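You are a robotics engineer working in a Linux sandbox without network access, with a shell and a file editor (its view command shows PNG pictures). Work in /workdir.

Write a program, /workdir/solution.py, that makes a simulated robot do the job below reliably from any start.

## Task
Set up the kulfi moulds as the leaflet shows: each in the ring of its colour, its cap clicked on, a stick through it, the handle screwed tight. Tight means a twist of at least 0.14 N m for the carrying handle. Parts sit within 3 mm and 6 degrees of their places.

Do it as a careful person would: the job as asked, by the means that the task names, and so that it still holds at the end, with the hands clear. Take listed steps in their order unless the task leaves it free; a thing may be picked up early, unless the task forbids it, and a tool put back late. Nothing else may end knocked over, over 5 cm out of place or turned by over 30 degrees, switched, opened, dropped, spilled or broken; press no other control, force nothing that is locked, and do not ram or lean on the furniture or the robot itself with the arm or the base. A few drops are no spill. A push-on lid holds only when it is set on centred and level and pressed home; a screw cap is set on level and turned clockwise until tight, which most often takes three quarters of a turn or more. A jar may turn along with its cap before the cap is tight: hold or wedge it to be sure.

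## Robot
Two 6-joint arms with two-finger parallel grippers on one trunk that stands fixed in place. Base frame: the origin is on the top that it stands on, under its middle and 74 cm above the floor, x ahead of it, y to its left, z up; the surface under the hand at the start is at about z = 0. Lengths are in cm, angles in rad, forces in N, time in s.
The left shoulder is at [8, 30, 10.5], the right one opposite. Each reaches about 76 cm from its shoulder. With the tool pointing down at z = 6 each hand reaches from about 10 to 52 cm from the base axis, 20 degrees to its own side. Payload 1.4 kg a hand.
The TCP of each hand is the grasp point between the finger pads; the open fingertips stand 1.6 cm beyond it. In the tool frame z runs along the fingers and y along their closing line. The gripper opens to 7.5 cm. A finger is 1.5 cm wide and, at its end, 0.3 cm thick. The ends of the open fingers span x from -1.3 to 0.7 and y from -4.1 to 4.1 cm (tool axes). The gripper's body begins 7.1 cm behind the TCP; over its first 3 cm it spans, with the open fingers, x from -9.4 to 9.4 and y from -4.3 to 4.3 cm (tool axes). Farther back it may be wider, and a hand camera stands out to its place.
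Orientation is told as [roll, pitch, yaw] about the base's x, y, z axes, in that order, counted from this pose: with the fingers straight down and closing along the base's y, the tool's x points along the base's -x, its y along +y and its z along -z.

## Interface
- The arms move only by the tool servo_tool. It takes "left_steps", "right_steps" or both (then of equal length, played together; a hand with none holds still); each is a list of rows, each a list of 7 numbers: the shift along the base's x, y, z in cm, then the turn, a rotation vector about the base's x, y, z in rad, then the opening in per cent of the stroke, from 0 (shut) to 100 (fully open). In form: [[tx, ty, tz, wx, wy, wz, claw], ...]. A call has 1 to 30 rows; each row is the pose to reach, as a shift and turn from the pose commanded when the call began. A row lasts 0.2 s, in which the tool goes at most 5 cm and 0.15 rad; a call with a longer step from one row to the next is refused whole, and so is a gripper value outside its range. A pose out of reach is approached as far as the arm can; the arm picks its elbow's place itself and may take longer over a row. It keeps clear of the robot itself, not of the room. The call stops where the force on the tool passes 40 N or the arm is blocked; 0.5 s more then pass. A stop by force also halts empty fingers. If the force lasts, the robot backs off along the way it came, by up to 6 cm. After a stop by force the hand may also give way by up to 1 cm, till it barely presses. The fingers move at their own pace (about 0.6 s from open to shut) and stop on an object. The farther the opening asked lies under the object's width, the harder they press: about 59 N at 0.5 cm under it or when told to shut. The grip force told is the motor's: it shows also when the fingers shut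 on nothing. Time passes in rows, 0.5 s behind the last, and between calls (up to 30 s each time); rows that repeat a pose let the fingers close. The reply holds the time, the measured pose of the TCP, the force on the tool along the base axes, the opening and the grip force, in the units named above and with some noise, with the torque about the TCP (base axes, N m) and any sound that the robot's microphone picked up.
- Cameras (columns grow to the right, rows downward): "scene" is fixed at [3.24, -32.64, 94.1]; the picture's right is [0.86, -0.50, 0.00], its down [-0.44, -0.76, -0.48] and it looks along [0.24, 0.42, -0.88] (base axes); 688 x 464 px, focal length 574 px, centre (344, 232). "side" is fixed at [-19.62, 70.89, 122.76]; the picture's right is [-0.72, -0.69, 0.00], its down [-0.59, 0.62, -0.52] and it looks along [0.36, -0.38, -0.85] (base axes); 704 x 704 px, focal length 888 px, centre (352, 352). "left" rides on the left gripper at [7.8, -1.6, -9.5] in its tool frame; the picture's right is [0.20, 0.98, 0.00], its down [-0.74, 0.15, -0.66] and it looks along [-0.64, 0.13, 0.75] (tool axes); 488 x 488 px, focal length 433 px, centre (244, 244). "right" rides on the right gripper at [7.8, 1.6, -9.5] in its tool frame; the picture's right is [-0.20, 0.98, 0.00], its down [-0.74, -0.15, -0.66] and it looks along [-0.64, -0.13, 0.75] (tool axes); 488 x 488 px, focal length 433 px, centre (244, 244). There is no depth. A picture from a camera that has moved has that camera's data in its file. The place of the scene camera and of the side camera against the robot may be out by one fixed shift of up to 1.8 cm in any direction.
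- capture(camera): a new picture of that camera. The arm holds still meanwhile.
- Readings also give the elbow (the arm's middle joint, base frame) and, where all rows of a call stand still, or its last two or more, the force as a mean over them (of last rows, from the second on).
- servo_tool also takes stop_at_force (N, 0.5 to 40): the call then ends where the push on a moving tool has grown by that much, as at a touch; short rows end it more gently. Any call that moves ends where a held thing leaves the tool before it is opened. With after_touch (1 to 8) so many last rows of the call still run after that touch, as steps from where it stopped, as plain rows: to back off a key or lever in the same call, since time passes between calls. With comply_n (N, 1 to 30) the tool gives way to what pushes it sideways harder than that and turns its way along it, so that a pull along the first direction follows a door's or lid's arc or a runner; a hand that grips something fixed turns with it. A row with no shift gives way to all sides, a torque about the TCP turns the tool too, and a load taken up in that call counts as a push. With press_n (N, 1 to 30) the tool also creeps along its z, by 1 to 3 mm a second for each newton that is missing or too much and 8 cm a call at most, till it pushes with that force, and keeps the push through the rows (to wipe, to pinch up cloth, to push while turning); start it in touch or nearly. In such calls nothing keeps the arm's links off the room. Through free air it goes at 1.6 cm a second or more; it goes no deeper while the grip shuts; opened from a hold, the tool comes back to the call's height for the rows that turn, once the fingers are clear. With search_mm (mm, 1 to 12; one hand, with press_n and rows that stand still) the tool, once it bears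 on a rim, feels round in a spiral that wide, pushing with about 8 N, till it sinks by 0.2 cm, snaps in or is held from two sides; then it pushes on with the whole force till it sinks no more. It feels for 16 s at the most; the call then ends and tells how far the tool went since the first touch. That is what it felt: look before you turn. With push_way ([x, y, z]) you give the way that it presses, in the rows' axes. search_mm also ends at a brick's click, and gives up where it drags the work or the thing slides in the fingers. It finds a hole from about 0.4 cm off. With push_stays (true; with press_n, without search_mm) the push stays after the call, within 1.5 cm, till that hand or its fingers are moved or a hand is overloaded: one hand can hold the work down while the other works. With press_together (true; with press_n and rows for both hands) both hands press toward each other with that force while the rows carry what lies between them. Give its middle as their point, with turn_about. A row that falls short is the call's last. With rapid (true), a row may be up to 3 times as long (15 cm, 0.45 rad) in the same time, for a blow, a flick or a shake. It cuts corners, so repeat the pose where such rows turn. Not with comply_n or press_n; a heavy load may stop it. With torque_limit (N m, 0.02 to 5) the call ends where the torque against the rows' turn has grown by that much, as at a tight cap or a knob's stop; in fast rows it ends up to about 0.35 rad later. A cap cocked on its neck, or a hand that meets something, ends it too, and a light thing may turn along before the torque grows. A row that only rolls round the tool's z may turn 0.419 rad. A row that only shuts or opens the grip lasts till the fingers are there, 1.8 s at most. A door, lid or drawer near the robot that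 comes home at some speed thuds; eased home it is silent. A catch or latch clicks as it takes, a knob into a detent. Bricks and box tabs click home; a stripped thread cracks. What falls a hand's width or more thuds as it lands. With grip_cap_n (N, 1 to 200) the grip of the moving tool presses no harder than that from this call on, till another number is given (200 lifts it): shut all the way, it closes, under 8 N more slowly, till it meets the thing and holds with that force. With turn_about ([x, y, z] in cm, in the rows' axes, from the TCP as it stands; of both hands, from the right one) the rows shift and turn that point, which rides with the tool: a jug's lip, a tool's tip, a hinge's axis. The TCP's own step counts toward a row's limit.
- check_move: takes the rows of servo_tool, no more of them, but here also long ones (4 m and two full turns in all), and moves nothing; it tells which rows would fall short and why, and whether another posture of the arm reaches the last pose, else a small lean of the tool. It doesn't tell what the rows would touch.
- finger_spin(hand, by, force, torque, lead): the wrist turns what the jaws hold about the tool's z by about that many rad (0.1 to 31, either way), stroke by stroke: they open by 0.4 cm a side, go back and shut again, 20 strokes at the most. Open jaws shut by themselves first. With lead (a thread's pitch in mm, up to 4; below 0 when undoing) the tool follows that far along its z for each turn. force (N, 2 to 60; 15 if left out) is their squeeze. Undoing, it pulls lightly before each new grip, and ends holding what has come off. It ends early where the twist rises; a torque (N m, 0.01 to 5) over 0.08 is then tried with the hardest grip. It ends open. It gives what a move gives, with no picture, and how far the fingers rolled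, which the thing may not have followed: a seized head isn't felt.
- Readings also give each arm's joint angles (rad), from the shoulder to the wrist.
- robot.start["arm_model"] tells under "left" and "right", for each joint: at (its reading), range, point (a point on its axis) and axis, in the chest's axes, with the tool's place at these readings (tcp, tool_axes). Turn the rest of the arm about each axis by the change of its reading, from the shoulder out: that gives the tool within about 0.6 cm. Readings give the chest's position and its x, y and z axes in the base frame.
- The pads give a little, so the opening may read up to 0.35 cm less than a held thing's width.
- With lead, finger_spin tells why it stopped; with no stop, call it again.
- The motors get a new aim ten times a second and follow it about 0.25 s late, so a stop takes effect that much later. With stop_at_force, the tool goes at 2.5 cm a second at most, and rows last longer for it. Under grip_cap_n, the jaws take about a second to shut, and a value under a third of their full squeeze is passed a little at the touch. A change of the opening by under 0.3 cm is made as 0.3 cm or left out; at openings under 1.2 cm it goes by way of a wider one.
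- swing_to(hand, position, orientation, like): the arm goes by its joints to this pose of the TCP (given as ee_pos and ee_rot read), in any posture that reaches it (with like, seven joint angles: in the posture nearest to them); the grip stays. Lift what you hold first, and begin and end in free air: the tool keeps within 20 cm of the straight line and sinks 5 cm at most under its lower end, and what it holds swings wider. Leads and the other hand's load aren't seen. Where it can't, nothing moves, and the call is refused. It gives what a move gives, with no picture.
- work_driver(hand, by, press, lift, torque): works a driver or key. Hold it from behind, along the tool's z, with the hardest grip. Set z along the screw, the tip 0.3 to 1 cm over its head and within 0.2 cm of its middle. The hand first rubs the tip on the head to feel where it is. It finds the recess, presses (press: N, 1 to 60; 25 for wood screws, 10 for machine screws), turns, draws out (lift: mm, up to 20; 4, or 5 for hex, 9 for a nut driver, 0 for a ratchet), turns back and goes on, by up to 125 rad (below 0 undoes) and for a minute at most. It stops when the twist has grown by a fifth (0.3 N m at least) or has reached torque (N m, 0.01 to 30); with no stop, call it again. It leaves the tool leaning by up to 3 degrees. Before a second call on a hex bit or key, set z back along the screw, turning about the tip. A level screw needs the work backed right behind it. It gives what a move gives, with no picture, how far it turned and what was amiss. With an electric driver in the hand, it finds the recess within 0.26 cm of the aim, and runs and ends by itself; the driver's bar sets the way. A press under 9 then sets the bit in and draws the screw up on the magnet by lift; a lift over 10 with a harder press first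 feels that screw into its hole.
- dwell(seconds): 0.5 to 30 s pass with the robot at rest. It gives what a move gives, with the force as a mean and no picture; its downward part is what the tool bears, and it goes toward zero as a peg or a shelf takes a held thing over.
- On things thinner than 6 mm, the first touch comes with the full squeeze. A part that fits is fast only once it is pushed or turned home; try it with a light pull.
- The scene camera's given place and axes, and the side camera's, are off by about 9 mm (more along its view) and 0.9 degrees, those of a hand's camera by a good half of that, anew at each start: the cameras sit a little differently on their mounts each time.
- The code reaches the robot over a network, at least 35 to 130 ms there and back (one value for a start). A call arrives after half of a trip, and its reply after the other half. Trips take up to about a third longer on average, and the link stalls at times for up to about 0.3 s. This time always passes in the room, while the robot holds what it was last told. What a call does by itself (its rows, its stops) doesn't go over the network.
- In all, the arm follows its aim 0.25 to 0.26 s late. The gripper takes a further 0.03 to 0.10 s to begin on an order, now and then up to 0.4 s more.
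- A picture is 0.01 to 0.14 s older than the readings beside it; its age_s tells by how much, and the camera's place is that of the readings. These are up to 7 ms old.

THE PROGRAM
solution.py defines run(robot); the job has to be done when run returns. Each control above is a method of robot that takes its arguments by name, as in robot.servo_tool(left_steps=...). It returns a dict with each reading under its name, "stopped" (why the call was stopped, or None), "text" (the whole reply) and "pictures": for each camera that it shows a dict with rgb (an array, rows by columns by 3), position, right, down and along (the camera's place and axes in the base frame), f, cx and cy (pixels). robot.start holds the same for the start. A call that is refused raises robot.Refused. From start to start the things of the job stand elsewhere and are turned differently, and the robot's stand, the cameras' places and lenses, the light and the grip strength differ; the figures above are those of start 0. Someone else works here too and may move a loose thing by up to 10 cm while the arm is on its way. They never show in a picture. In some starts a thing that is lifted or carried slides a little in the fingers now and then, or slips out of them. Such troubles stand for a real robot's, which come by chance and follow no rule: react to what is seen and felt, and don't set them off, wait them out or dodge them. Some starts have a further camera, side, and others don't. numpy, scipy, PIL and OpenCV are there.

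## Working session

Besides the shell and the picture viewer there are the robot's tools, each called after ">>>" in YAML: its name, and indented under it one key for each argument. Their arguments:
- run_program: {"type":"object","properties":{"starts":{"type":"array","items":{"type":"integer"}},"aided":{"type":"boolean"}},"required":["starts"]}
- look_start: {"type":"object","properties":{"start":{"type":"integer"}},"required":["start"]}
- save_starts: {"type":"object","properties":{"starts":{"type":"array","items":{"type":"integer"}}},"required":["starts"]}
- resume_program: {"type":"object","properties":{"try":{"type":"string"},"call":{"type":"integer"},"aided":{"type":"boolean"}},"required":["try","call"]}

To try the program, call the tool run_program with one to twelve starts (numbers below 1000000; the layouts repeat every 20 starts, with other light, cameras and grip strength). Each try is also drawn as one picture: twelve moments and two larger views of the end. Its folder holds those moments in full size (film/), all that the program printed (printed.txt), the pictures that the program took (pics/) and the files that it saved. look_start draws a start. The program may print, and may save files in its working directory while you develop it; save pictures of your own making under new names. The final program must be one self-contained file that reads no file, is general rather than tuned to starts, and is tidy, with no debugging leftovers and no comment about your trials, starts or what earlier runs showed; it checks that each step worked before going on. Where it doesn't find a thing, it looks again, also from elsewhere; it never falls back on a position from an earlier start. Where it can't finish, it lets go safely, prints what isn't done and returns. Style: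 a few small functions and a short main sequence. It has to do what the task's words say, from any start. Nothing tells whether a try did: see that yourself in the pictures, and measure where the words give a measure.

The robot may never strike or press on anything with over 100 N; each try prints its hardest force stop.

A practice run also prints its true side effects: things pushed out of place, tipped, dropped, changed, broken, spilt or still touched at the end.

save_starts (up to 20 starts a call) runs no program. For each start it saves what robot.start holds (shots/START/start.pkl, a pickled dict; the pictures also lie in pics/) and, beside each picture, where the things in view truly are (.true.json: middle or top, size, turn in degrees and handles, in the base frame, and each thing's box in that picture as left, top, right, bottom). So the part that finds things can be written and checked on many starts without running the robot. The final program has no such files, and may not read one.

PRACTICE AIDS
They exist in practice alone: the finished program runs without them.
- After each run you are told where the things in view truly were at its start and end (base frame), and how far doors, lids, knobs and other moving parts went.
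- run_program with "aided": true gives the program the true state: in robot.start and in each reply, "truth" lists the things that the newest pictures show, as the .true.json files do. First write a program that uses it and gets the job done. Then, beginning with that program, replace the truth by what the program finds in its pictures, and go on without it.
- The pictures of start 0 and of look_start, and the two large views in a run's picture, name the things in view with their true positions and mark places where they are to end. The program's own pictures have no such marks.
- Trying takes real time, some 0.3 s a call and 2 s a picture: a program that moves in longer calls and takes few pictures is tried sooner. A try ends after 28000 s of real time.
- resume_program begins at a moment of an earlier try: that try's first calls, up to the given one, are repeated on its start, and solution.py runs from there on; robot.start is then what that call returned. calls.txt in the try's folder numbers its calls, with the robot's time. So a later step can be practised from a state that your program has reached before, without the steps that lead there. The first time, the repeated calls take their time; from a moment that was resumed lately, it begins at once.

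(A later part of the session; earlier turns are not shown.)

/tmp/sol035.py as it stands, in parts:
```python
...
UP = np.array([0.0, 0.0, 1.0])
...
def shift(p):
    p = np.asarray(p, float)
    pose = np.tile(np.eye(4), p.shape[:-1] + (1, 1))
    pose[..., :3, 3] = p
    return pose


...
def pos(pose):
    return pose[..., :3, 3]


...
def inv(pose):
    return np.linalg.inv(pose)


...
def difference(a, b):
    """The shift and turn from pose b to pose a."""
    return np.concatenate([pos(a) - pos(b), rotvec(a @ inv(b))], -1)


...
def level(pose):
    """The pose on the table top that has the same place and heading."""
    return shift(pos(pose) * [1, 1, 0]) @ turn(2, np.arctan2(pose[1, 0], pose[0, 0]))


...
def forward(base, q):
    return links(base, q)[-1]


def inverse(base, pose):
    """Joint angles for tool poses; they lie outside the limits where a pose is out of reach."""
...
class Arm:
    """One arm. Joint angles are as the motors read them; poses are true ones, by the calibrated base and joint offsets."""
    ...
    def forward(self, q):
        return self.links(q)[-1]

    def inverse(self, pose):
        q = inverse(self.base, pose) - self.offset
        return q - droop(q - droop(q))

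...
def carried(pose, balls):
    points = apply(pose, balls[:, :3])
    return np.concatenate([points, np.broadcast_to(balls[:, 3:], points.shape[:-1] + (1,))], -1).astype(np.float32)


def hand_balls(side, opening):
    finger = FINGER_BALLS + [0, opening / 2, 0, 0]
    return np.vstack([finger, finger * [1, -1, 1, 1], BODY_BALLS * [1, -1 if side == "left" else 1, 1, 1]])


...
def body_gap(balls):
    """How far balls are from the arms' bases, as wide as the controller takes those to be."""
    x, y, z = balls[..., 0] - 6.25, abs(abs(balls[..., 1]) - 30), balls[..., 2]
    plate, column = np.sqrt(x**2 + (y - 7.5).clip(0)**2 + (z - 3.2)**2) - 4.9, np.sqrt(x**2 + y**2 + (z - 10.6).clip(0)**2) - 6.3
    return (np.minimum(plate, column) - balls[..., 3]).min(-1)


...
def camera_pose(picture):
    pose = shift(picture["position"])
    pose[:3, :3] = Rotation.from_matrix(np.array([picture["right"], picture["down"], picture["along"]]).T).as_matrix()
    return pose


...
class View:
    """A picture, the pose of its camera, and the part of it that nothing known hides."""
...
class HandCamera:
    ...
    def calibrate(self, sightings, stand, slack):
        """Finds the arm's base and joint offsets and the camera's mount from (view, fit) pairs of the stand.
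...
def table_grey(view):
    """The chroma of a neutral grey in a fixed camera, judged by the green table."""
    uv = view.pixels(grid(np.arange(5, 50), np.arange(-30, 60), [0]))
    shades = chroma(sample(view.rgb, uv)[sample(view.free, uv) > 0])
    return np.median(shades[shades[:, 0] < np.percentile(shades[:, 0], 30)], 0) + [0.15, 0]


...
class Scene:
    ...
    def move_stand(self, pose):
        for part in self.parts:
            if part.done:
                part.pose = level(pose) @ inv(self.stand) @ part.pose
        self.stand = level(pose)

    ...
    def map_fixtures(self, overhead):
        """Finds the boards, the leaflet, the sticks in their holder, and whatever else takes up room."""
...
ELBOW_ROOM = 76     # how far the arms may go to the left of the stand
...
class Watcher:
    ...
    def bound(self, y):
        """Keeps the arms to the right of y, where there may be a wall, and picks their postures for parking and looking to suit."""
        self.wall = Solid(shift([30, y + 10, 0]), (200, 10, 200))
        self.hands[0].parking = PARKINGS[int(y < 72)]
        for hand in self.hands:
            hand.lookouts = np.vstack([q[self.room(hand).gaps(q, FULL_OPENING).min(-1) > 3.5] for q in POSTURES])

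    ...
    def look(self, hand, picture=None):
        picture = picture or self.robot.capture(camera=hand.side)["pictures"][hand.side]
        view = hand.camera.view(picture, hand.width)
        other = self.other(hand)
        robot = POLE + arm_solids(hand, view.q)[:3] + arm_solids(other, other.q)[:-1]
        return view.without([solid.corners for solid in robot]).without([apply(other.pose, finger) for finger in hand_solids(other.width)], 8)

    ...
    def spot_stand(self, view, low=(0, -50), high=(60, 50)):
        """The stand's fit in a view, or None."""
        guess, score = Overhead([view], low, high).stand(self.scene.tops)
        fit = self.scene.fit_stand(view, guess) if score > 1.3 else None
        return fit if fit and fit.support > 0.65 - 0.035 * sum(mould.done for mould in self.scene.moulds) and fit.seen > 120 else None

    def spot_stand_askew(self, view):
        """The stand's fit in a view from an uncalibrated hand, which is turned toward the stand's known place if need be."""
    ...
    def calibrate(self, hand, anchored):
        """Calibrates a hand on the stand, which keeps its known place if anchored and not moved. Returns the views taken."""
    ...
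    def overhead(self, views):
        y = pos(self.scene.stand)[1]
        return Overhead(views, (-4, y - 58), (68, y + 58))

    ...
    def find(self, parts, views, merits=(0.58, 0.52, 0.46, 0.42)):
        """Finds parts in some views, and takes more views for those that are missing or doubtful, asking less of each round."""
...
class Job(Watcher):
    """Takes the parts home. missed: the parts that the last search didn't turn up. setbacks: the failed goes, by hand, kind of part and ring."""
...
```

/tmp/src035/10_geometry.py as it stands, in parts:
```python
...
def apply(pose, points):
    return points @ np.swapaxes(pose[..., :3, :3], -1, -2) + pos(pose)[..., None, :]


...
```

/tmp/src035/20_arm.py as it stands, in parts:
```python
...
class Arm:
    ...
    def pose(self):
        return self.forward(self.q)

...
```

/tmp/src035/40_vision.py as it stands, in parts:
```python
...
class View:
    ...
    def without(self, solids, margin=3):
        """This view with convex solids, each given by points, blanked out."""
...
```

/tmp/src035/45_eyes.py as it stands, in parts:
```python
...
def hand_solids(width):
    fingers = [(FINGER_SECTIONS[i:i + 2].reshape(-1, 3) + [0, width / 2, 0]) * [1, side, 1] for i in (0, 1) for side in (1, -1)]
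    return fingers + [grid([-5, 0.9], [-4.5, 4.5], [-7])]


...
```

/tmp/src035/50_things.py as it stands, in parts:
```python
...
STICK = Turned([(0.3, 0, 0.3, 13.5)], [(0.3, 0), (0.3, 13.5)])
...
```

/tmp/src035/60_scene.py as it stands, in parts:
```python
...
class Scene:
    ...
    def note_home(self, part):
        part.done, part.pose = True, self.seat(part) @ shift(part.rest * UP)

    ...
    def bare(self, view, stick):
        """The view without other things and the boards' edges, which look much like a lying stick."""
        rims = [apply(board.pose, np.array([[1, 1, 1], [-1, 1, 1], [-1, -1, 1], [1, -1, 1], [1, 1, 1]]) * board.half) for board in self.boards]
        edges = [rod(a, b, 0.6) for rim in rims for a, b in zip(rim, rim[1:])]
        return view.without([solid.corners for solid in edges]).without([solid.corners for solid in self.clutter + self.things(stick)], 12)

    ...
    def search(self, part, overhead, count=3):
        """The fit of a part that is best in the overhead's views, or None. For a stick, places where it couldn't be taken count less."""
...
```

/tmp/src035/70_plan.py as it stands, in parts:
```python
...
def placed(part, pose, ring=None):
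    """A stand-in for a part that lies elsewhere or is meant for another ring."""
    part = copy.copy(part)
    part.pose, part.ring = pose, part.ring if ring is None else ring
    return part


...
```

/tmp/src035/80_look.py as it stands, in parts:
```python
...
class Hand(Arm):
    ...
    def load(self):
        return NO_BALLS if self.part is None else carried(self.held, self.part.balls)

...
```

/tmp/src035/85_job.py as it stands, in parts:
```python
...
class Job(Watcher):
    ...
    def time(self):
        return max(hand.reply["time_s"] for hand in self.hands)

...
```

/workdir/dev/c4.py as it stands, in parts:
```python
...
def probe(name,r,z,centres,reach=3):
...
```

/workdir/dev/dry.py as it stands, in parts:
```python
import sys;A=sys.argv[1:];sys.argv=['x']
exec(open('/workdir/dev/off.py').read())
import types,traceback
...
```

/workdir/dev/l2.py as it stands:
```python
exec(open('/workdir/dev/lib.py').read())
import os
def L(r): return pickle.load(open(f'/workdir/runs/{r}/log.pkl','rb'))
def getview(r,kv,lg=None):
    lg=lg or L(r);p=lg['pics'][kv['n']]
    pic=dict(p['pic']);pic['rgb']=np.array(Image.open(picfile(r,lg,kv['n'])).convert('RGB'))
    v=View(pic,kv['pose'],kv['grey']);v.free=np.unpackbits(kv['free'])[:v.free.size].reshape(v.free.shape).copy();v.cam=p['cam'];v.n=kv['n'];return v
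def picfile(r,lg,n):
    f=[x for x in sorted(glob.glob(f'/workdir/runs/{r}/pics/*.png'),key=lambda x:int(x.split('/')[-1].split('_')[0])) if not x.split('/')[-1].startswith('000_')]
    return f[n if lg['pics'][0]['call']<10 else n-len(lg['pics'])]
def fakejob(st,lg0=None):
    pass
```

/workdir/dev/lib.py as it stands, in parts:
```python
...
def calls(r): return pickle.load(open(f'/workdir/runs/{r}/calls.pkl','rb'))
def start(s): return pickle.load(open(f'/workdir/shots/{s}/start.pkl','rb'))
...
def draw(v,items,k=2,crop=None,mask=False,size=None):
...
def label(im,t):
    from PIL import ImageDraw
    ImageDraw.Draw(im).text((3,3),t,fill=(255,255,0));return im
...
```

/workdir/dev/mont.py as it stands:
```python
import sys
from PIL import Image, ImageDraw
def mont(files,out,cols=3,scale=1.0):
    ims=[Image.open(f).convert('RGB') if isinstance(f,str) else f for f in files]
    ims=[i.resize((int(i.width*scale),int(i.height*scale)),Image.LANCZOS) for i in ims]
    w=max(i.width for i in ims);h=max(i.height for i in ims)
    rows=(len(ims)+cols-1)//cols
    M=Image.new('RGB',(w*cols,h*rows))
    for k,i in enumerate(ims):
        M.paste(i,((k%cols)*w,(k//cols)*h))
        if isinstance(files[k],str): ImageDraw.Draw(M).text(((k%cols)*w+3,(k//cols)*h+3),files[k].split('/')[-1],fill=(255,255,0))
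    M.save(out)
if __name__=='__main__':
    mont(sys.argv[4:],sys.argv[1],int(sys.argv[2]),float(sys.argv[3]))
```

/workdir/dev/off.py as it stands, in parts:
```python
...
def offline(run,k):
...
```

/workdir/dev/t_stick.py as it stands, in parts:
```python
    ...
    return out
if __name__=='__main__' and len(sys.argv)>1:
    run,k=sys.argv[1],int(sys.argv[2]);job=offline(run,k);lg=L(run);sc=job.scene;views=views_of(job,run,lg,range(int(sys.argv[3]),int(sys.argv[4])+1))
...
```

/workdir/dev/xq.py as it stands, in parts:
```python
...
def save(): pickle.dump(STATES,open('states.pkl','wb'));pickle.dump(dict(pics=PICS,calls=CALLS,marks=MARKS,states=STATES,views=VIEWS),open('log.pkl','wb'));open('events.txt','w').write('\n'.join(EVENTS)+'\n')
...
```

```bash
cd /workdir && for r in runs/0{28,29,30,31,32,33,34}_*; do [ -f $r/events.txt ] && grep -q "left the tool" $r/events.txt && { echo "== ${r##*/} $(grep -E 'Not done|put together' $r/printed.txt | cut -c1-50)"; grep -E "\.take|left the tool.*measured one$|MOVE" $r/events.txt | grep -B1 -A2 "left the tool" | cut -c1-110; }; done; cat dev/lib.py
```

```text
== 028_start31 The kulfi set is put together.
c387 p80 t794 MOVE 11 call 387 white cap left 3.6 False 0.2
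c394 p82 t808 FAILED the left arm was stopped: stopped in row 7 (left hand): the held thing left the tool; the
c421 p92 t876 MOVE 12 call 397 white cap left 3.7 False 0.2
c430 p94 t898 .take white cap left cost 3.7 tilt 19 w 5.0 held [-0.63  0.    1.5 ]
== 029_start24 
c374 p81 t668 MOVE 11 call 374 orange cap left 2.8 False 0.2
c381 p83 t680 FAILED the left arm was stopped: stopped in row 7 (left hand): the held thing left the tool; the
c405 p92 t734 MOVE 12 call 384 green cap left 3.4 False 0.2
c417 p94 t765 .take green cap left cost 3.4 tilt 15 w 4.93 held [-0.37  0.    1.58]
== 029_start40 The kulfi set is put together.
c454 p98 t849 .take blue cap left cost 4.7 tilt 41 w 4.98 held [-0.7   0.    1.56]
c459 p99 t860 FAILED the left arm was stopped: stopped in row 5 (left hand): the held thing left the tool; the
c486 p109 t918 MOVE 15 call 462 blue cap left 3.0 False 0.1
c496 p111 t943 .take blue cap left cost 3.0 tilt 6 w 4.92 held [-0.34  0.    1.67]
== 031_start48 The kulfi set is put together.
c121 p31 t256 MOVE 2 call 121 blue mould left 0.6 False 0.1
c128 p33 t270 FAILED the left arm was stopped: stopped in row 7 (left hand): the held thing left the tool; the
c154 p43 t328 MOVE 3 call 131 white mould left 0.6 False 0.1
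c163 p45 t349 .take white mould left cost 0.6 tilt 25 w 4.14 held [-0.12  0.    7.32]
== 031_start56 The kulfi set is put together.
c492 p91 t903 .take green cap right cost 3.6 tilt 30 w 4.93 held [0.1  0.   1.72]
c493 p91 t908 FAILED the right arm was stopped: stopped in row 14 (right hand): the held thing left the tool; 
c518 p101 t960 MOVE 17 call 496 green cap right 3.7 [12.   11.55  0.  ] 1.5
c527 p103 t983 .take green cap right cost 3.7 tilt 19 w 5.0 held [-0.5   0.    1.56]
== 032_start50 The kulfi set is put together.
c299 p61 t550 MOVE 9 call 299 handle right 1.8 [ 11.73 -13.43   0.9 ] 1.6
c308 p63 t577 FAILED the right arm was stopped: stopped in row 4 (right hand): the held thing left the tool; t
c311 p63 t581 MOVE 10 call 311 yellow cap right 2.6 False 0.3
c319 p65 t597 .take yellow cap right cost 2.6 tilt 6 w 5.0 held [-0.34  0.    1.57]
== 032_start63 The kulfi set is put together.
c496 p95 t875 MOVE 15 call 496 green cap left 3.6 False 0.1
c507 p97 t901 FAILED the left arm was stopped: stopped in row 7 (left hand): the held thing left the tool; the
c534 p107 t963 MOVE 16 call 510 green cap left 4.1 False 0.1
c544 p109 t992 .take green cap left cost 4.1 tilt 14 w 5.04 held [-0.43  0.    1.58]
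== 032_start66 The kulfi set is put together.
c227 p47 t425 .take orange mould left cost 6.5 tilt 27 w 4.23 held [-0.21  0.    6.96]
c228 p47 t427 FAILED the left arm was stopped: stopped in row 6 (left hand): the held thing left the tool; the
c254 p57 t484 MOVE 6 call 231 orange mould left 6.5 [30.   36.59  2.03] 1.0
c262 p59 t505 .take orange mould left cost 6.5 tilt 27 w 4.23 held [-0.23  0.    7.05]
--
c312 p66 t568 MOVE 8 call 312 yellow mould left 5.8 [26.89 44.1   2.03] 1.3
c321 p68 t587 FAILED the left arm was stopped: stopped in row 7 (left hand): the held thing left the tool; the
c346 p78 t638 MOVE 9 call 324 yellow mould left 9.7 [42.   28.99  0.9 ] 0.6
c356 p80 t663 .take yellow mould left cost 9.7 tilt 16 w 4.14 held [-0.12  0.    7.04]
--
c578 p115 t992 MOVE 18 call 578 green cap right 4.4 [14.    6.99  0.  ] 1.1
c594 p117 t1020 FAILED the right arm was stopped: stopped in row 7 (right hand): the held thing left the tool;
c619 p127 t1072 MOVE 19 call 597 green cap right 6.9 [16.    0.99  0.  ] 1.1
c636 p129 t1106 MOVE 20 call 636 green cap right 6.9 [14.    6.99  0.  ] 1.2
--
c953 p196 t1628 .take handle left cost 4.0 tilt 25 w 3.03 held [-0.58  0.   11.08]
c1182 p223 t2247 FAILED the left arm was stopped: stopped in row 9 (left hand): the held thing left the tool; 
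c1200 p229 t2286 MOVE 31 call 1185 handle right 2.9 False 0.0
c1211 p231 t2306 .take handle right cost 2.9 tilt 58 w 3.06 held [-0.72  0.   10.65]
== 032_start72 The kulfi set is put together.
c357 p72 t594 .take orange cap left cost 3.8 tilt 1 w 5.02 held [0.03 0.   1.58]
c358 p72 t602 FAILED the left arm was stopped: stopped in row 26 (left hand): the held thing left the tool; th
c385 p82 t661 MOVE 12 call 361 yellow cap right 2.6 [14.    7.13  0.  ] 4.3
c392 p84 t677 .take yellow cap right cost 2.6 tilt 6 w 4.94 held [-0.42  0.    1.55]
== 034_start93 Not done: pink cap, orange cap, stick, stick, stic
c177 p44 t356 MOVE 3 call 177 white mould left 0.7 False 0.1
c184 p46 t369 FAILED the left arm was stopped: stopped in row 7 (left hand): the held thing left the tool; the
c210 p55 t420 MOVE 4 call 189 orange mould left 0.9 False 0.1
c220 p57 t443 .take orange mould left cost 0.9 tilt 25 w 4.17 held [-0.17  0.    7.44]
== 034_start95 The kulfi set is put together.
c866 p185 t1533 .take handle left cost 2.5 tilt 31 w 3.02 held [-0.59  0.   11.11]
c867 p185 t1536 FAILED the left arm was stopped: stopped in row 10 (left hand): the held thing left the tool; 
c895 p195 t1600 MOVE 26 call 870 handle left 5.8 [10.05 60.03  0.95] 2.7
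c903 p197 t1622 .take handle left cost 5.8 tilt 8 w 0.72 held [0.9  0.   5.03]
c910 p198 t1636 MOVE 27 call 910 handle left 2.6 False 0.0
c918 p200 t1653 FAILED the left arm was stopped: stopped in row 7 (left hand): the held thing left the tool; t
c1058 p255 t2003 MOVE 29 call 1004 handle left 5.5 False 0.0
c1065 p257 t2018 .take handle left cost 5.5 tilt 30 w 3.06 held [-0.54  0.   11.05]
import glob,pickle,sys,time,json
sys.path.insert(0,'/workdir/dev')
for f in sorted(glob.glob('/workdir/src/[1-8]*.py')): exec(compile(open(f).read(),f,'exec'),globals())
from PIL import Image
from mont import mont
np.set_printoptions(precision=2,suppress=True,linewidth=170)
STARTS=(0,1,3,5,7,9,12,14)
def log(r): return pickle.load(open(f'/workdir/runs/{r}/log.pkl','rb'))
def calls(r): return pickle.load(open(f'/workdir/runs/{r}/calls.pkl','rb'))
def start(s): return pickle.load(open(f'/workdir/shots/{s}/start.pkl','rb'))
def readpose(rd,side):
    p=shift(rd[side+'_ee_pos']);p[:3,:3]=Rotation.from_euler('xyz',rd[side+'_ee_rot']).as_matrix();return p@turn(1,np.pi)
def draw(v,items,k=2,crop=None,mask=False,size=None):
    im=v.rgb.copy()
    if mask: im[v.free<.5]=im[v.free<.5]//2+np.array([0,0,60],np.uint8)
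    im=cv2.resize(im,None,fx=k,fy=k,interpolation=cv2.INTER_CUBIC);U=[]
    for it in items:
        shape,pose=it[:2];col=it[2] if len(it)>2 else (255,0,0)
        u=(v.pixels(apply(pose,shape.outline(pos(inv(pose)@v.pose))[0]))+.5)*k-.5;U.append(u)
        for p in u:
            if abs(p).max()<5000: cv2.circle(im,tuple(np.round(p).astype(int).tolist()),1 if k>1.5 else 0,col,-1)
    im=Image.fromarray(im)
    if crop is not None:
        u=U[0];c=(u.max(0)+u.min(0))/2;r=np.ptp(u,axis=0).max()/2*crop;im=im.crop((c[0]-r,c[1]-r,c[0]+r,c[1]+r))
    if size: im=im.resize((size,size),Image.LANCZOS)
    return im
def label(im,t):
    from PIL import ImageDraw
    ImageDraw.Draw(im).text((3,3),t,fill=(255,255,0));return im
def alltruth(s):
    T={}
    for l in log(f'014_start{s}'):
        for t in l['truth'] or []: T[t['name']+(str(t['centre']) if 'stick' in t['name'] else '')]=t
    return T
def calviews(s):
    C=pickle.load(open('/workdir/dev/cal.pkl','rb'))[s];L=log(f'014_start{s}');V=[]
    for i,P in sorted(C['views'].items()):
        side=L[i]['cam']
        if side in C['cams']: v=handview(L[i],s)
        else: v=View(L[i]['pic'],P);v.grey=table_grey(v)
        v.cam,v.i=side,i;V.append(v)
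    return V,C['S']
def handview(l,s=0):
    from fake import Fake
    side=l['cam'];key=(s,side);cache=globals().setdefault('_cams',{})
    if key not in cache:
        A=Arm(Fake(s),side);C=HandCamera(A);A.base,A.offset,C.mount=pickle.load(open('/workdir/dev/cal.pkl','rb'))[s]['cams'][side];cache[key]=C
    v=cache[key].view(l['pic'],l['read'].get(side+'_grip_width',7.5));v.tool=v.pose@inv(cache[key].mount);return v
def shapefit(make,g,items,sig,rounds=(4,3,3,2,2,2),slack=np.array([.3,.3,.15,.03,.03,.03])):
    g=np.array(g,float);g0=g.copy();sig=np.array(sig,float);X=np.zeros((len(items),6));n=len(g)
    for reach in rounds:
        H=np.diag(sig**-2);b=-(g-g0)/sig**2;B=[];rs=[]
        sh=make(g)
        for (v,P0),x in zip(items,X):
            pose=nudged(P0,x);eye=pos(inv(pose)@v.pose);P,T=sh.outline(eye);W=apply(pose,P);off,st,seen,ac=v.edges(W,T@pose[:3,:3].T,reach);uv=v.pixels(W)
            J=[((v.pixels(apply(nudged(P0,x+1e-4*e),P))-uv)*ac).sum(1)/1e-4 for e in np.eye(6)]
            for e in np.eye(n):
                Q=make(g+1e-4*e).outline(eye)[0];Q=Q[np.linalg.norm(P[:,None]-Q,axis=2).argmin(1)];Q=np.where(np.linalg.norm(Q-P,axis=1,keepdims=True)<.002,Q,P)
                J.append(((v.pixels(apply(pose,Q))-uv)*ac).sum(1)/1e-4)
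            J=np.array(J).T;w=st/(1+(off/(.35*reach))**2)**2/.25;h=J.T@(J*w[:,None]);r=J.T@(w*off);h[:6,:6]+=np.diag(slack**-2.);r[:6]-=x/slack**2;A=np.linalg.inv(h[:6,:6])
            H+=h[6:,6:]-h[6:,:6]@A@h[:6,6:];b+=r[6:]-h[6:,:6]@A@r[:6];B.append((A@r[:6],A@h[:6,6:]));rs.append((st*np.exp(-off**2/2)).sum()/max(seen.sum(),1))
        d=np.linalg.solve(H,b);g+=d;X+=[p-m@d for p,m in B]
    print('g',g.round(3).tolist(),'sd',np.sqrt(np.diag(np.linalg.inv(H))).round(3).tolist(),'support',np.mean(rs).round(2),'mean x',X.mean(0),'sd',X.std(0))
    return g,[nudged(P0,x) for (v,P0),x in zip(items,X)]
def robotless(s):
    """calibrated survey views with the arms blanked"""
    from fake import Fake
    C=pickle.load(open('/workdir/dev/cal.pkl','rb'))[s];L=log(f'014_start{s}');V,S=calviews(s);R=Fake(s);out=[]
    for v in V:
        sol=list(POLE)
        for side in('left','right'):
            A=Arm(R,side);A.base,A.offset,_=C['cams'][side];A.note(L[v.i]['read']);sol+=arm_solids(A,A.q)[:3 if side==v.cam else 99]
        out.append(v.without([x.corners for x in sol]))
    return out,S
```

```bash
cd /workdir && cat > dev/t_turn.py <<'E'
import sys,re,numpy as np
for r in sys.argv[1:]:
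    C=[l.split() for l in open(f'runs/{r}/calls.txt')];t=np.array([float(c[1]) for c in C]);d=np.diff(t,prepend=0)
    try:
        ev=[l for l in open(f'runs/{r}/events.txt') if re.search(r' turn \d',l)];end=float([l for l in open(f'runs/{r}/events.txt') if ' wrench' in l][-1].split()[2][1:]);true=ev[-1].split()[4]
    except FileNotFoundError: end=float([l for l in open(f'runs/{r}/printed.txt') if 'twist' in l][-1].split()[0]);true='?'
    k=abs(t-end).argmin();a=max(i for i in range(k) if C[i][3]=='capture');s=d[a+1:k+1]
    backs=[s[i+3] for i in range(len(s)-3) if s[i]>1.9 and .65<s[i+1]<.95 and .75<s[i+2]<1.35 and s[i+3]>1.5]
    print(r,true,len(backs),'strokes, sum',round(sum((b-.8)/.2*5 for b in backs)),np.round(backs,1))
E
python3 dev/t_turn.py 034_start82 034_start84 034_start88 034_start89 034_start97 035_start{100,103,104,105,106,107,108,109,111,112}
python3 - <<'E'
from PIL import Image,ImageDraw
import glob,json
ims=[]
for R,a,b in(('runs/035_start108',812,850),('runs/035_start100',760,800),('runs/035_start100',940,975),('runs/035_start112',1020,1050),('runs/035_start112',1290,1360)):
    L=[l.split() for l in open(R+'/calls.txt')];caps=[l for l in L if 'capture' in l]
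    print(R,[(c[1],c[3][0]) for c in L if a<float(c[1])<b][-14:])
    fs=sorted(glob.glob(R+'/pics/*.png'),key=lambda f:int(f.split('/')[-1].split('_')[0]))[-len(caps):]
    for c,f in [(c,f) for c,f in zip(caps,fs) if a<float(c[1])<b][-6:]:
        im=Image.open(f).convert('RGB').resize((330,330));ImageDraw.Draw(im).text((3,3),f'{R[-3:]} {c[1]} {f.split("/")[-1]} {json.load(open(f[:-3]+"json"))["position"]}',fill=(255,0,0));ims.append(im)
M=Image.new('RGB',(330*6,330*((len(ims)+5)//6)))
for i,im in enumerate(ims): M.paste(im,(330*(i%6),330*(i//6)))
M.save('v/m.png')
E
grep -h "out of reach" runs/03[1-4]_*/events.txt | cut -c1-330 | head -12
```

```text
034_start82 1444 13 strokes, sum 1568 [5.6 6.2 3.2 6.3 6.3 6.3 6.3 4.5 6.3 6.3 5.5 6.2 4.1]
034_start84 1448 13 strokes, sum 1533 [5.6 5.6 5.6 5.6 5.6 5.6 5.6 5.7 5.9 5.6 5.6 5.8 3.9]
034_start88 1513 12 strokes, sum 1337 [5.4 5.3 5.4 5.4 5.4 5.5 5.3 5.3 5.4 5.3 5.2 4.2]
034_start89 1618 15 strokes, sum 1590 [5.6 3.6 5.6 5.6 5.6 1.6 5.6 5.7 5.6 5.6 5.6 5.6 5.6 5.4 3.3]
034_start97 1516 13 strokes, sum 1490 [6.1 2.2 2.6 6.2 6.2 7.  6.1 6.1 6.1 6.2 5.4 6.2 3.6]
035_start100 ? 13 strokes, sum 1560 [5.5 6.2 6.2 6.2 6.2 3.1 6.2 6.3 6.2 6.3 6.2 6.2 2. ]
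035_start103 ? 19 strokes, sum 1690 [6.1 2.2 2.6 5.9 5.8 6.  6.  6.  2.8 6.  5.9 3.  1.6 6.  2.  6.  3.1 2.4
 3.4]
035_start104 ? 13 strokes, sum 1602 [5.6 6.2 5.1 3.5 6.2 6.2 6.2 5.4 6.1 6.2 6.2 6.2 5.4]
035_start105 ? 11 strokes, sum 1450 [6.  6.  6.1 6.2 6.1 6.1 6.  6.1 6.2 6.  6. ]
035_start106 ? 13 strokes, sum 1567 [6.2 6.2 6.1 2.6 6.3 6.2 6.2 6.2 6.2 6.3 4.8 6.2 3.6]
035_start107 ? 11 strokes, sum 1418 [6.2 6.2 6.2 6.2 6.2 6.2 6.1 6.2 6.2 6.2 3.6]
035_start108 ? 14 strokes, sum 1463 [5.2 5.3 5.2 5.2 5.3 5.2 5.2 5.3 5.2 5.2 5.3 5.3 4.9 1.9]
035_start109 ? 14 strokes, sum 1410 [4.8 5.4 2.  5.4 5.3 5.4 5.5 5.4 5.3 5.3 1.6 5.4 5.4 5.4]
035_start111 ? 12 strokes, sum 1413 [5.2 5.8 5.7 5.8 3.1 5.8 5.8 5.8 5.8 5.8 5.8 5.7]
035_start112 ? 14 strokes, sum 1583 [5.8 6.2 2.  6.3 2.2 6.3 6.2 6.4 6.2 6.3 1.9 6.2 6.4 6.1]
runs/035_start108 [('828.3', 's'), ('829.4', 's'), ('830.4', 's'), ('831.8', 's'), ('833.9', 's'), ('836.7', 's'), ('836.8', 'c'), ('838.2', 's'), ('842.3', 's'), ('845.5', 's'), ('845.6', 'c'), ('847.4', 's'), ('848.5', 's'), ('849.5', 's')]
runs/035_start100 [('776.7', 's'), ('777.9', 's'), ('779.5', 's'), ('781.5', 's'), ('785.3', 's'), ('785.4', 'c'), ('786.7', 's'), ('790.5', 's'), ('794.6', 's'), ('794.7', 'c'), ('796.4', 's'), ('797.4', 's'), ('798.4', 's'), ('799.4', 's')]
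runs/035_start100 [('957.8', 's'), ('959.4', 's'), ('961.4', 's'), ('964.9', 's'), ('965.0', 'c'), ('966.1', 's'), ('966.9', 's'), ('967.8', 's'), ('968.6', 's'), ('969.6', 's'), ('970.6', 's'), ('971.6', 's'), ('972.6', 's'), ('973.4', 's')]
runs/035_start112 [('1026.5', 's'), ('1027.7', 's'), ('1028.9', 's'), ('1030.2', 's'), ('1031.2', 's'), ('1032.2', 's'), ('1033.3', 's'), ('1034.3', 's'), ('1036.5', 's'), ('1038.5', 's'), ('1040.9', 's'), ('1041.8', 's'), ('1042.8', 's'), ('1044.6', 's')]
runs/035_start112 [('1315.0', 'c'), ('1322.2', 's'), ('1324.1', 's'), ('1330.7', 's'), ('1333.5', 's'), ('1333.7', 'c'), ('1336.6', 's'), ('1336.8', 'c'), ('1344.1', 's'), ('1346.1', 's'), ('1353.2', 's'), ('1357.3', 's'), ('1357.4', 'c'), ('1359.0', 's')]
c833 p164 t1448 ## None ["left hand out of reach, approached as far as the arm can: row 1 (row 1: the arm can't take that pose from this posture; short by 0.9 cm and 0.017 rad)"]
c833 p164 t1448 FAILED the left arm was stopped: out of reach
c834 p164 t1448 ## None ["left hand out of reach, approached as far as the arm can: row 1 (row 1: the arm can't take that pose from this posture; short by 3.0 cm and 0.017 rad)"]
c617 p113 t1051 ## None ['right hand out of reach, approached as far as the arm can: row 20 (row 20: the arm would meet the other arm; short by 1.1 cm and 0.017 rad)']
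c617 p113 t1051 FAILED the right arm was stopped: out of reach
c764 p157 t1297 ## None ['right hand out of reach, approached as far as the arm can: row 14 (row 14: the arm would meet the other arm; short by 1.6 cm and 0.017 rad)']
c764 p157 t1297 FAILED the right arm was stopped: out of reach
c454 p96 t795 ## None ["left hand out of reach, approached as far as the arm can: row 3 (row 3: the arm would meet the robot's body; short by 1.2 cm and 0.017 rad)"]
c454 p96 t795 FAILED the left arm was stopped: out of reach
c208 p48 t399 ## None ["left hand out of reach, approached as far as the arm can: row 1 (row 1: the arm would meet the robot's body; short by 0.4 cm and 0.017 rad)"]
c210 p49 t400 ## None ["left hand out of reach, approached as far as the arm can: row 3 (row 3: the arm would meet the robot's body; short by 0.5 cm and 0.0 rad)"]
c210 p49 t400 FAILED the left arm was stopped: out of reach
```

View /workdir/v/m.png

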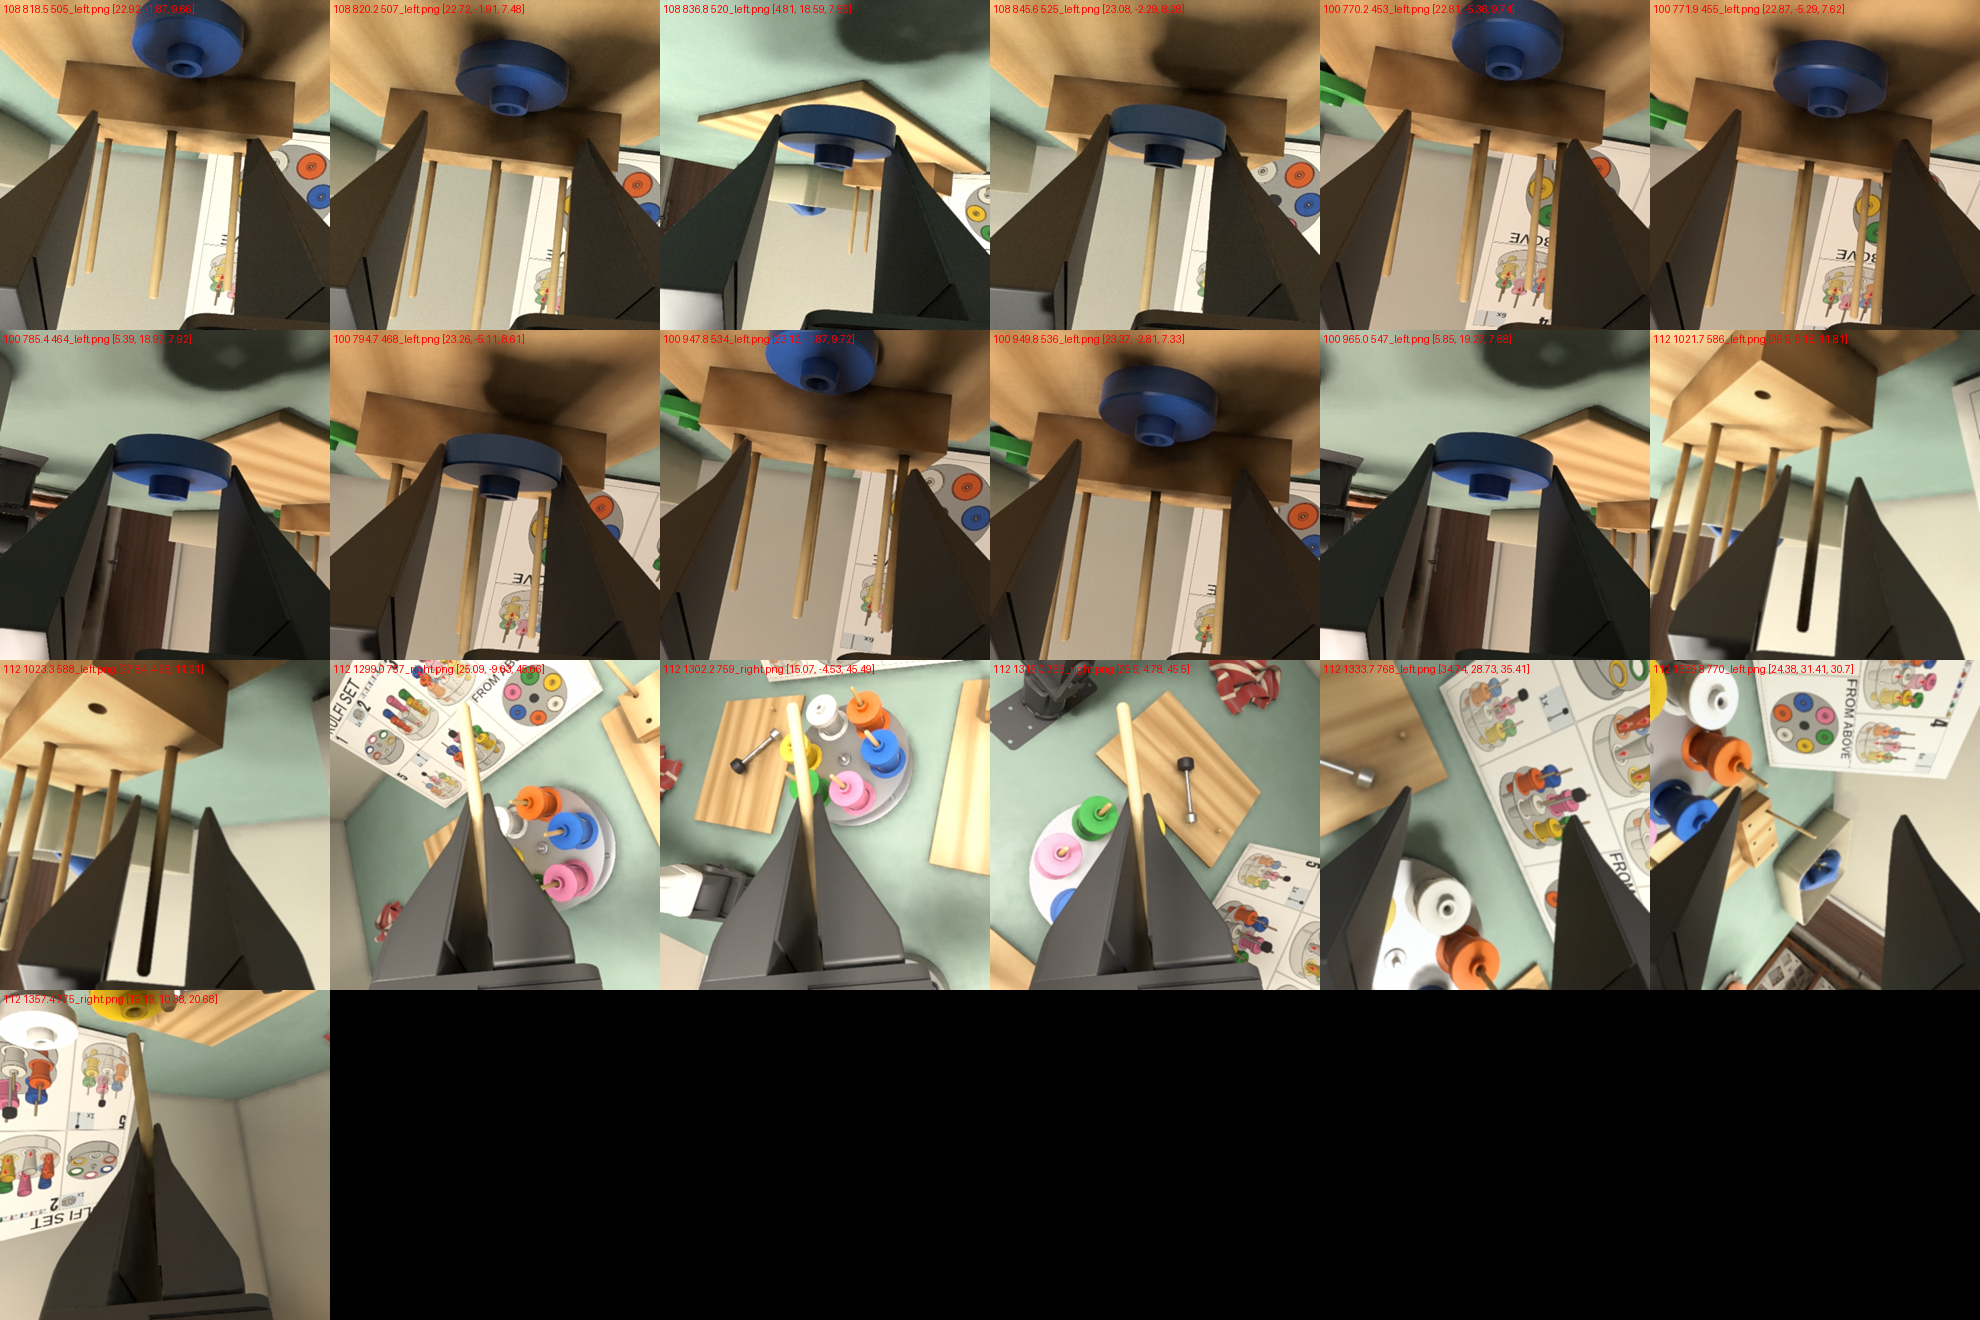

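```bash
cd /workdir && cat > dev/replay.py <<'E'
import sys;sys.argv=['x']
exec(open('/workdir/dev/off.py').read())
import types
def pictures(R):
    caps=[l.split() for l in open(f'/workdir/runs/{R}/calls.txt') if 'capture' in l]
    fs=sorted(glob.glob(f'/workdir/runs/{R}/pics/*.png'),key=lambda f:int(f.split('/')[-1].split('_')[0]))[-len(caps):]
    return [(float(c[1]),f.split('_')[-1][:-4],f) for c,f in zip(caps,fs)]
def load(f):
    p=json.load(open(f[:-3]+'json'));p['rgb']=np.array(Image.open(f).convert('RGB'));return p
def rebuild(R,s,until):
    job=Job(types.SimpleNamespace(start=start(s)));P=pictures(R);sc=job.scene
    for h in job.hands: h.q=h.parking
    v=View(p:=load(P[0][2]),camera_pose(p));v.grey=table_grey(v);fit=job.spot_stand(v)
    if not fit: v=View(p:=load(P[1][2]),camera_pose(p));v.grey=table_grey(v);fit=job.spot_stand(v)
    sc.move_stand(fit.pose);job.bound(pos(sc.stand)[1]+ELBOW_ROOM)
    for h in job.hands: h.q=h.parking
    for k,h in enumerate(job.hands):
        S=[]
        for t,cam,f in [x for x in P if x[1]==h.side][:10]:
            v=job.look(h,load(f));fit=job.spot_stand_askew(v)
            if fit: S.append((v,fit))
            if len(S)==6: break
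        st,m=h.camera.calibrate(S,sc.stand if k else level(S[-1][1].pose),.05 if k else 6);sc.move_stand(st);print(h.side,pos(st),m.round(1))
    views=[job.look(job.hands[c=='right'],load(f)) for t,c,f in P if t<until and c in('left','right')]
    sc.map_fixtures(job.overhead(views));job.find(sc.moulds+sc.caps+[sc.handle],views,(.4,))
    return job
if __name__=='__main__' and not os.path.exists('/tmp/j102.pkl'):
    Job.scan=lambda *a:[]
    job=rebuild('035_start102',102,200);sc=job.scene
    so=lambda L:[(x.pose,x.half,x.radius,x.least) for x in L]
    st=dict(stand=sc.stand,boards=so(sc.boards),leaflet=so(sc.leaflet),holder=so(sc.holder),clutter=so(sc.clutter),spots=sc.spots,parts=[dict(pose=p.pose) for p in sc.parts],corr={},
        hands=[dict(base=h.base,offset=h.offset,q=h.q,aim=h.aim,opening=h.opening,width=h.width,held=None,part=None,mount=h.camera.mount,told=h.camera.told,grey=h.camera.grey,lookouts=h.lookouts) for h in job.hands],time=0,call=0,npic=0)
    os.makedirs('/workdir/runs/x_start102',exist_ok=True);pickle.dump([st],open('/workdir/runs/x_start102/states.pkl','wb'));open('/tmp/j102.pkl','w')
    print([pos(b.pose) for b in sc.boards],[(str(p),p.pose is not None and p.middle) for p in sc.parts])
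E
export OMP_NUM_THREADS=1; timeout 200 python3 dev/replay.py
cat > /tmp/probe.py <<'E'
def run(robot):
    np.set_printoptions(precision=2,suppress=True)
    arm=Arm(robot,'left');told=inv(forward(arm.nominal,arm.q))@camera_pose(robot.start['pictures']['left']);here=forward(arm.nominal,arm.q)
    for cam in CAMS:
        tool=camera_pose(cam)@inv(told);q=inverse(arm.nominal,tool);top=shift(12*UP)@tool
        path=[forward(arm.nominal,arm.q+s*(inverse(arm.nominal,top)-arm.q)) for s in np.linspace(0,1,9)[1:]]+[shift(z*UP)@tool for z in(8,4,2,1,0,-.5,-1,-1.5,-2,-2.5,-3,-3.5)]
        rows=np.c_[difference(np.array(path),here),np.full(len(path),66)].tolist()
        print(pos(tool),q,robot.check_move(left_steps=rows)['text'][:700])
        for z in(0,-1,-2,-3):
            T=shift(z*UP)@tool;b=carried(T,hand_balls('left',5));print(z,inverse(arm.nominal,T),body_gap(b[:-3]).round(1),body_gap(b[-3:]).round(1))
E
python3 - <<'E'
import json
cams=[json.load(open(f'/workdir/runs/{f}.json')) for f in('035_start108/pics/520_left','035_start100/pics/464_left','035_start100/pics/547_left')]
open('/workdir/solution.py','w').write(open('/tmp/sol035.py').read()+f'\nCAMS={cams}\n'+open('/tmp/probe.py').read())
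E
```

```text
left [33.17 10.96  0.  ] [1.7 3.7 1.8 2.4 3.  1.9]
right [33.16 10.97  0.  ] [1.3 2.9 2.7 2.1 5.  3.3]
[array([ 33.87, -13.92,  -0.01]), array([32.17, 35.38, -0.01])] [('pink mould', array([44.28, 44.25,  5.31])), ('blue mould', array([21.36, 27.11,  5.3 ])), ('orange mould', array([37.62, 37.5 ,  5.28])), ('white mould', array([20.77, 35.03,  5.31])), ('yellow mould', array([28.9 , 30.52,  5.28])), ('green mould', array([32.69, 50.85,  1.67])), ('pink cap', array([ 23.57, -16.81,   1.85])), ('blue cap', array([ 36.47, -14.91,   1.85])), ('orange cap', array([22.73, -4.8 ,  1.86])), ('white cap', array([37.47, -6.12,  1.88])), ('yellow cap', array([ 11.91, -15.84,   0.96])), ('green cap', array([ 39.59, -25.55,   1.8 ])), ('stick', array([ 42.75, -18.78,   7.65])), ('stick', array([ 42.63, -13.78,   7.65])), ('stick', array([42.5 , -8.78,  7.65])), ('stick', array([ 46.75, -18.68,   7.65])), ('stick', array([ 46.62, -13.68,   7.65])), ('stick', array([46.5 , -8.68,  7.65])), ('handle', array([46.52, 37.17,  1.58]))]
```

>>> run_program:
  starts: [100]
  aided: true

```text
start 100: the program ran to its end; ended at 1 s after 3 calls; force stops 0; side effects: none; picture: runs/037_start100/film.png
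truly, at the start (base frame, cm): kulfi stand middle [33.0, 21.0, 3.3], turned -90.0 degrees; yellow kulfi mould middle [29.4, 38.2, 5.3], turned -112.0 degrees; bamboo stick middle [40.7, 1.5, 7.7], turned 90.0 degrees; green kulfi mould middle [13.4, 55.9, 1.7], turned -94.0 degrees; bamboo stick middle [40.7, -3.5, 7.7], turned 90.0 degrees; pink kulfi mould middle [42.9, 55.9, 5.3], turned -45.0 degrees; bamboo stick middle [40.7, -8.5, 7.7], turned 90.0 degrees; blue kulfi mould middle [21.4, 40.7, 5.3], turned 90.0 degrees; bamboo stick middle [44.7, 1.5, 7.7], turned 90.0 degrees; orange kulfi mould middle [37.6, 48.6, 5.3], turned 76.0 degrees; bamboo stick middle [44.7, -3.5, 7.7], turned 90.0 degrees; white kulfi mould middle [21.0, 47.2, 5.3], turned -135.0 degrees; bamboo stick middle [44.7, -8.5, 7.7], turned 90.0 degrees; yellow mould cap middle [7.6, -13.7, 1.0], turned 6.0 degrees; green mould cap middle [47.5, -15.4, 1.4], turned -58.0 degrees; pink mould cap middle [21.7, -3.5, 1.9], turned 90.0 degrees
truly, at the end (base frame, cm): kulfi stand middle [33.0, 21.0, 3.3], turned -90.0 degrees; yellow kulfi mould middle [29.4, 38.2, 5.3], turned -112.0 degrees; bamboo stick middle [40.7, 1.5, 7.7], turned 90.0 degrees; green kulfi mould middle [13.4, 55.9, 1.7], turned -94.0 degrees; bamboo stick middle [40.7, -3.5, 7.7], turned 90.0 degrees; pink kulfi mould middle [42.9, 55.9, 5.3], turned -45.0 degrees; bamboo stick middle [40.7, -8.5, 7.7], turned 90.0 degrees; blue kulfi mould middle [21.4, 40.7, 5.3], turned 90.0 degrees; bamboo stick middle [44.7, 1.5, 7.7], turned 90.0 degrees; orange kulfi mould middle [37.6, 48.6, 5.3], turned 76.0 degrees; bamboo stick middle [44.7, -3.5, 7.7], turned 90.0 degrees; white kulfi mould middle [21.0, 47.2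, 5.3], turned -135.0 degrees; bamboo stick middle [44.7, -8.5, 7.7], turned 90.0 degrees; yellow mould cap middle [7.6, -13.7, 1.0], turned 6.0 degrees; green mould cap middle [47.5, -15.4, 1.4], turned -58.0 degrees; pink mould cap middle [21.7, -3.5, 1.9], turned 90.0 degrees
[13.72 10.28  5.42] [-1.3  -0.71  2.66  0.54  0.23 -0.37] left hand would fall short: row 17, 18, 19, 20 (row 17: the arm would meet the robot's body; short by 0.7 cm and 0.0 rad; no clear posture reaches the last pose from here; it does with the tool turned by [0.209, 0.175, -0.017] rad about the base axes)
0 [-1.3  -0.71  2.66  0.54  0.23 -0.37] 6.6 -0.7
-1 [-1.3  -0.7   2.7   0.49  0.23 -0.37] 5.9 -1.5
-2 [-1.3  -0.68  2.73  0.44  0.23 -0.37] 5.3 -2.1
-3 [-1.3  -0.67  2.77  0.39  0.23 -0.37] 4.7 -2.7
[11.22  8.25  5.62] [-1.32 -0.69  2.66  0.46  0.02 -0.15] left hand would fall short: row 17, 18, 19, 20 (row 17: the arm would meet the robot's body; short by 0.6 cm and 0.0 rad; no clear posture reaches the last pose from here; it does with the tool turned by [0.244, 0.105, -0.017] rad about the base axes)
0 [-1.32 -0.69  2.66  0.46  0.02 -0.15] 7.3 -1.2
-1 [-1.32 -0.67  2.7   0.42  0.02 -0.15] 6.7 -2.0
-2 [-1.32 -0.66  2.73  0.37  0.02 -0.15] 6.0 -2.8
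-3 [-1.32 -0.64  2.77  0.31  0.02 -0.15] 5.4 -3.4
[11.69  8.55  5.62] [-1.29 -0.7   2.67  0.47  0.01 -0.12] left hand would fall short: row 17, 18, 19, 20 (row 17: the arm would meet the robot's body; short by 0.7 cm and 0.0 rad; no clear posture reaches the last pose from here; it does with the tool turned by [0.244, 0.087, -0.017] rad about the base axes)
0 [-1.29 -0.7   2.67  0.47  0.01 -0.12] 7.3 -1.4
-1 [-1.29 -0.69  2.7   0.42  0.01 -0.12] 6.6 -2.3
-2 [-1.29 -0.67  2.74  0.37  0.01 -0.12] 5.9 -3.1
-3 [-1.29 -0.65  2.77  0.32  0.01 -0.12] 5.3 -3.8
```

```bash
cd /workdir && cp /tmp/sol035.py solution.py
```

```text
(no output)
```

```bash
cd /workdir && cat > dev/t_lean.py <<'E'
__name__='x';exec(open('/workdir/dev/replay.py').read())
job=offline('x_start102',0);sc=job.scene;P=pictures('035_start102')
for p in sc.moulds+sc.caps: sc.note_home(p)
for k,s in enumerate(sc.sticks[1:]): s.ring=k+1;sc.note_home(s)
st=sc.sticks[0];st.pose=None;st.ring=0
sc.handle.pose=None
def V(a,b):
    out=[]
    for t,c,f in P:
        if a<t<b and c in('left','right'):
            for h in job.hands: h.q=h.parking;h.width=3.0
            h=job.hands[c=='right'];v=job.look(h,load(f)).without(hand_solids(1.9) and [apply(h.forward(job.look(h,load(f)).q),x) for x in hand_solids(1.9)]);v.t=t;out.append(v)
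    return out
sc.handle.pose=sc.search(sc.handle,job.overhead(V(1440,1500)),4).pose
def show(f): return f and (round(f.merit,2),round(f.support,2),f.seen,placed(st,f.pose).middle,f.pose[:3,2])
E
cat > /tmp/t1.py <<'E'
exec(open('/workdir/dev/t_lean.py').read())
print(sc.handle.middle)
for a,b in((1440,1506),(1440,1514),(1560,1630),(1560,1646),(1690,1752),(1690,1762)):
    t=time.process_time();vs=V(a,b);f=sc.search(st,job.overhead(vs),4);print(a,b,len(vs),show(f),round(time.process_time()-t,1))
vs=V(1476,1540)
mont([label(draw(sc.bare(v,st),[(STICK,f.pose)],1,mask=True),str(v.t)) for v in vs],'/workdir/v/m.png',4) if 0 else None
ims=[np.array(label(draw(sc.bare(v,st),[(STICK,f.pose)],1,mask=True),str(v.t))) for v in vs if v.t in(1477.2,1490.9,1501.2,1513.7,1526.2,1538.8)]
Image.fromarray(np.vstack([np.hstack(ims[:3]),np.hstack(ims[3:6])])).save('/workdir/v/m.png')
E
OMP_NUM_THREADS=1 timeout 200 python3 /tmp/t1.py
```

```text
[27.88 41.62  1.55]
1440 1506 14 (np.float64(0.47), np.float64(0.6), np.int64(85), array([39.86, 21.62,  0.68]), array([-0.6 , -0.8 , -0.08])) 3.1
1440 1514 15 (np.float64(0.52), np.float64(0.6), np.int64(46), array([40.6 , 20.99,  0.66]), array([-0.45, -0.89, -0.09])) 3.3
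1560 1630 14 (np.float64(0.41), np.float64(0.67), np.int64(67), array([39.82, 21.92,  0.92]), array([-0.67, -0.74, -0.05])) 3.1
1560 1646 16 (np.float64(0.41), np.float64(0.67), np.int64(67), array([39.82, 21.92,  0.92]), array([-0.67, -0.74, -0.05])) 3.6
1690 1752 14 (np.float64(0.49), np.float64(0.65), np.int64(100), array([39.3 , 22.42,  0.74]), array([-0.72, -0.69, -0.08])) 3.0
1690 1762 15 (np.float64(0.64), np.float64(0.65), np.int64(91), array([40.97, 21.45,  0.59]), array([-0.47, -0.87, -0.1 ])) 3.9
```

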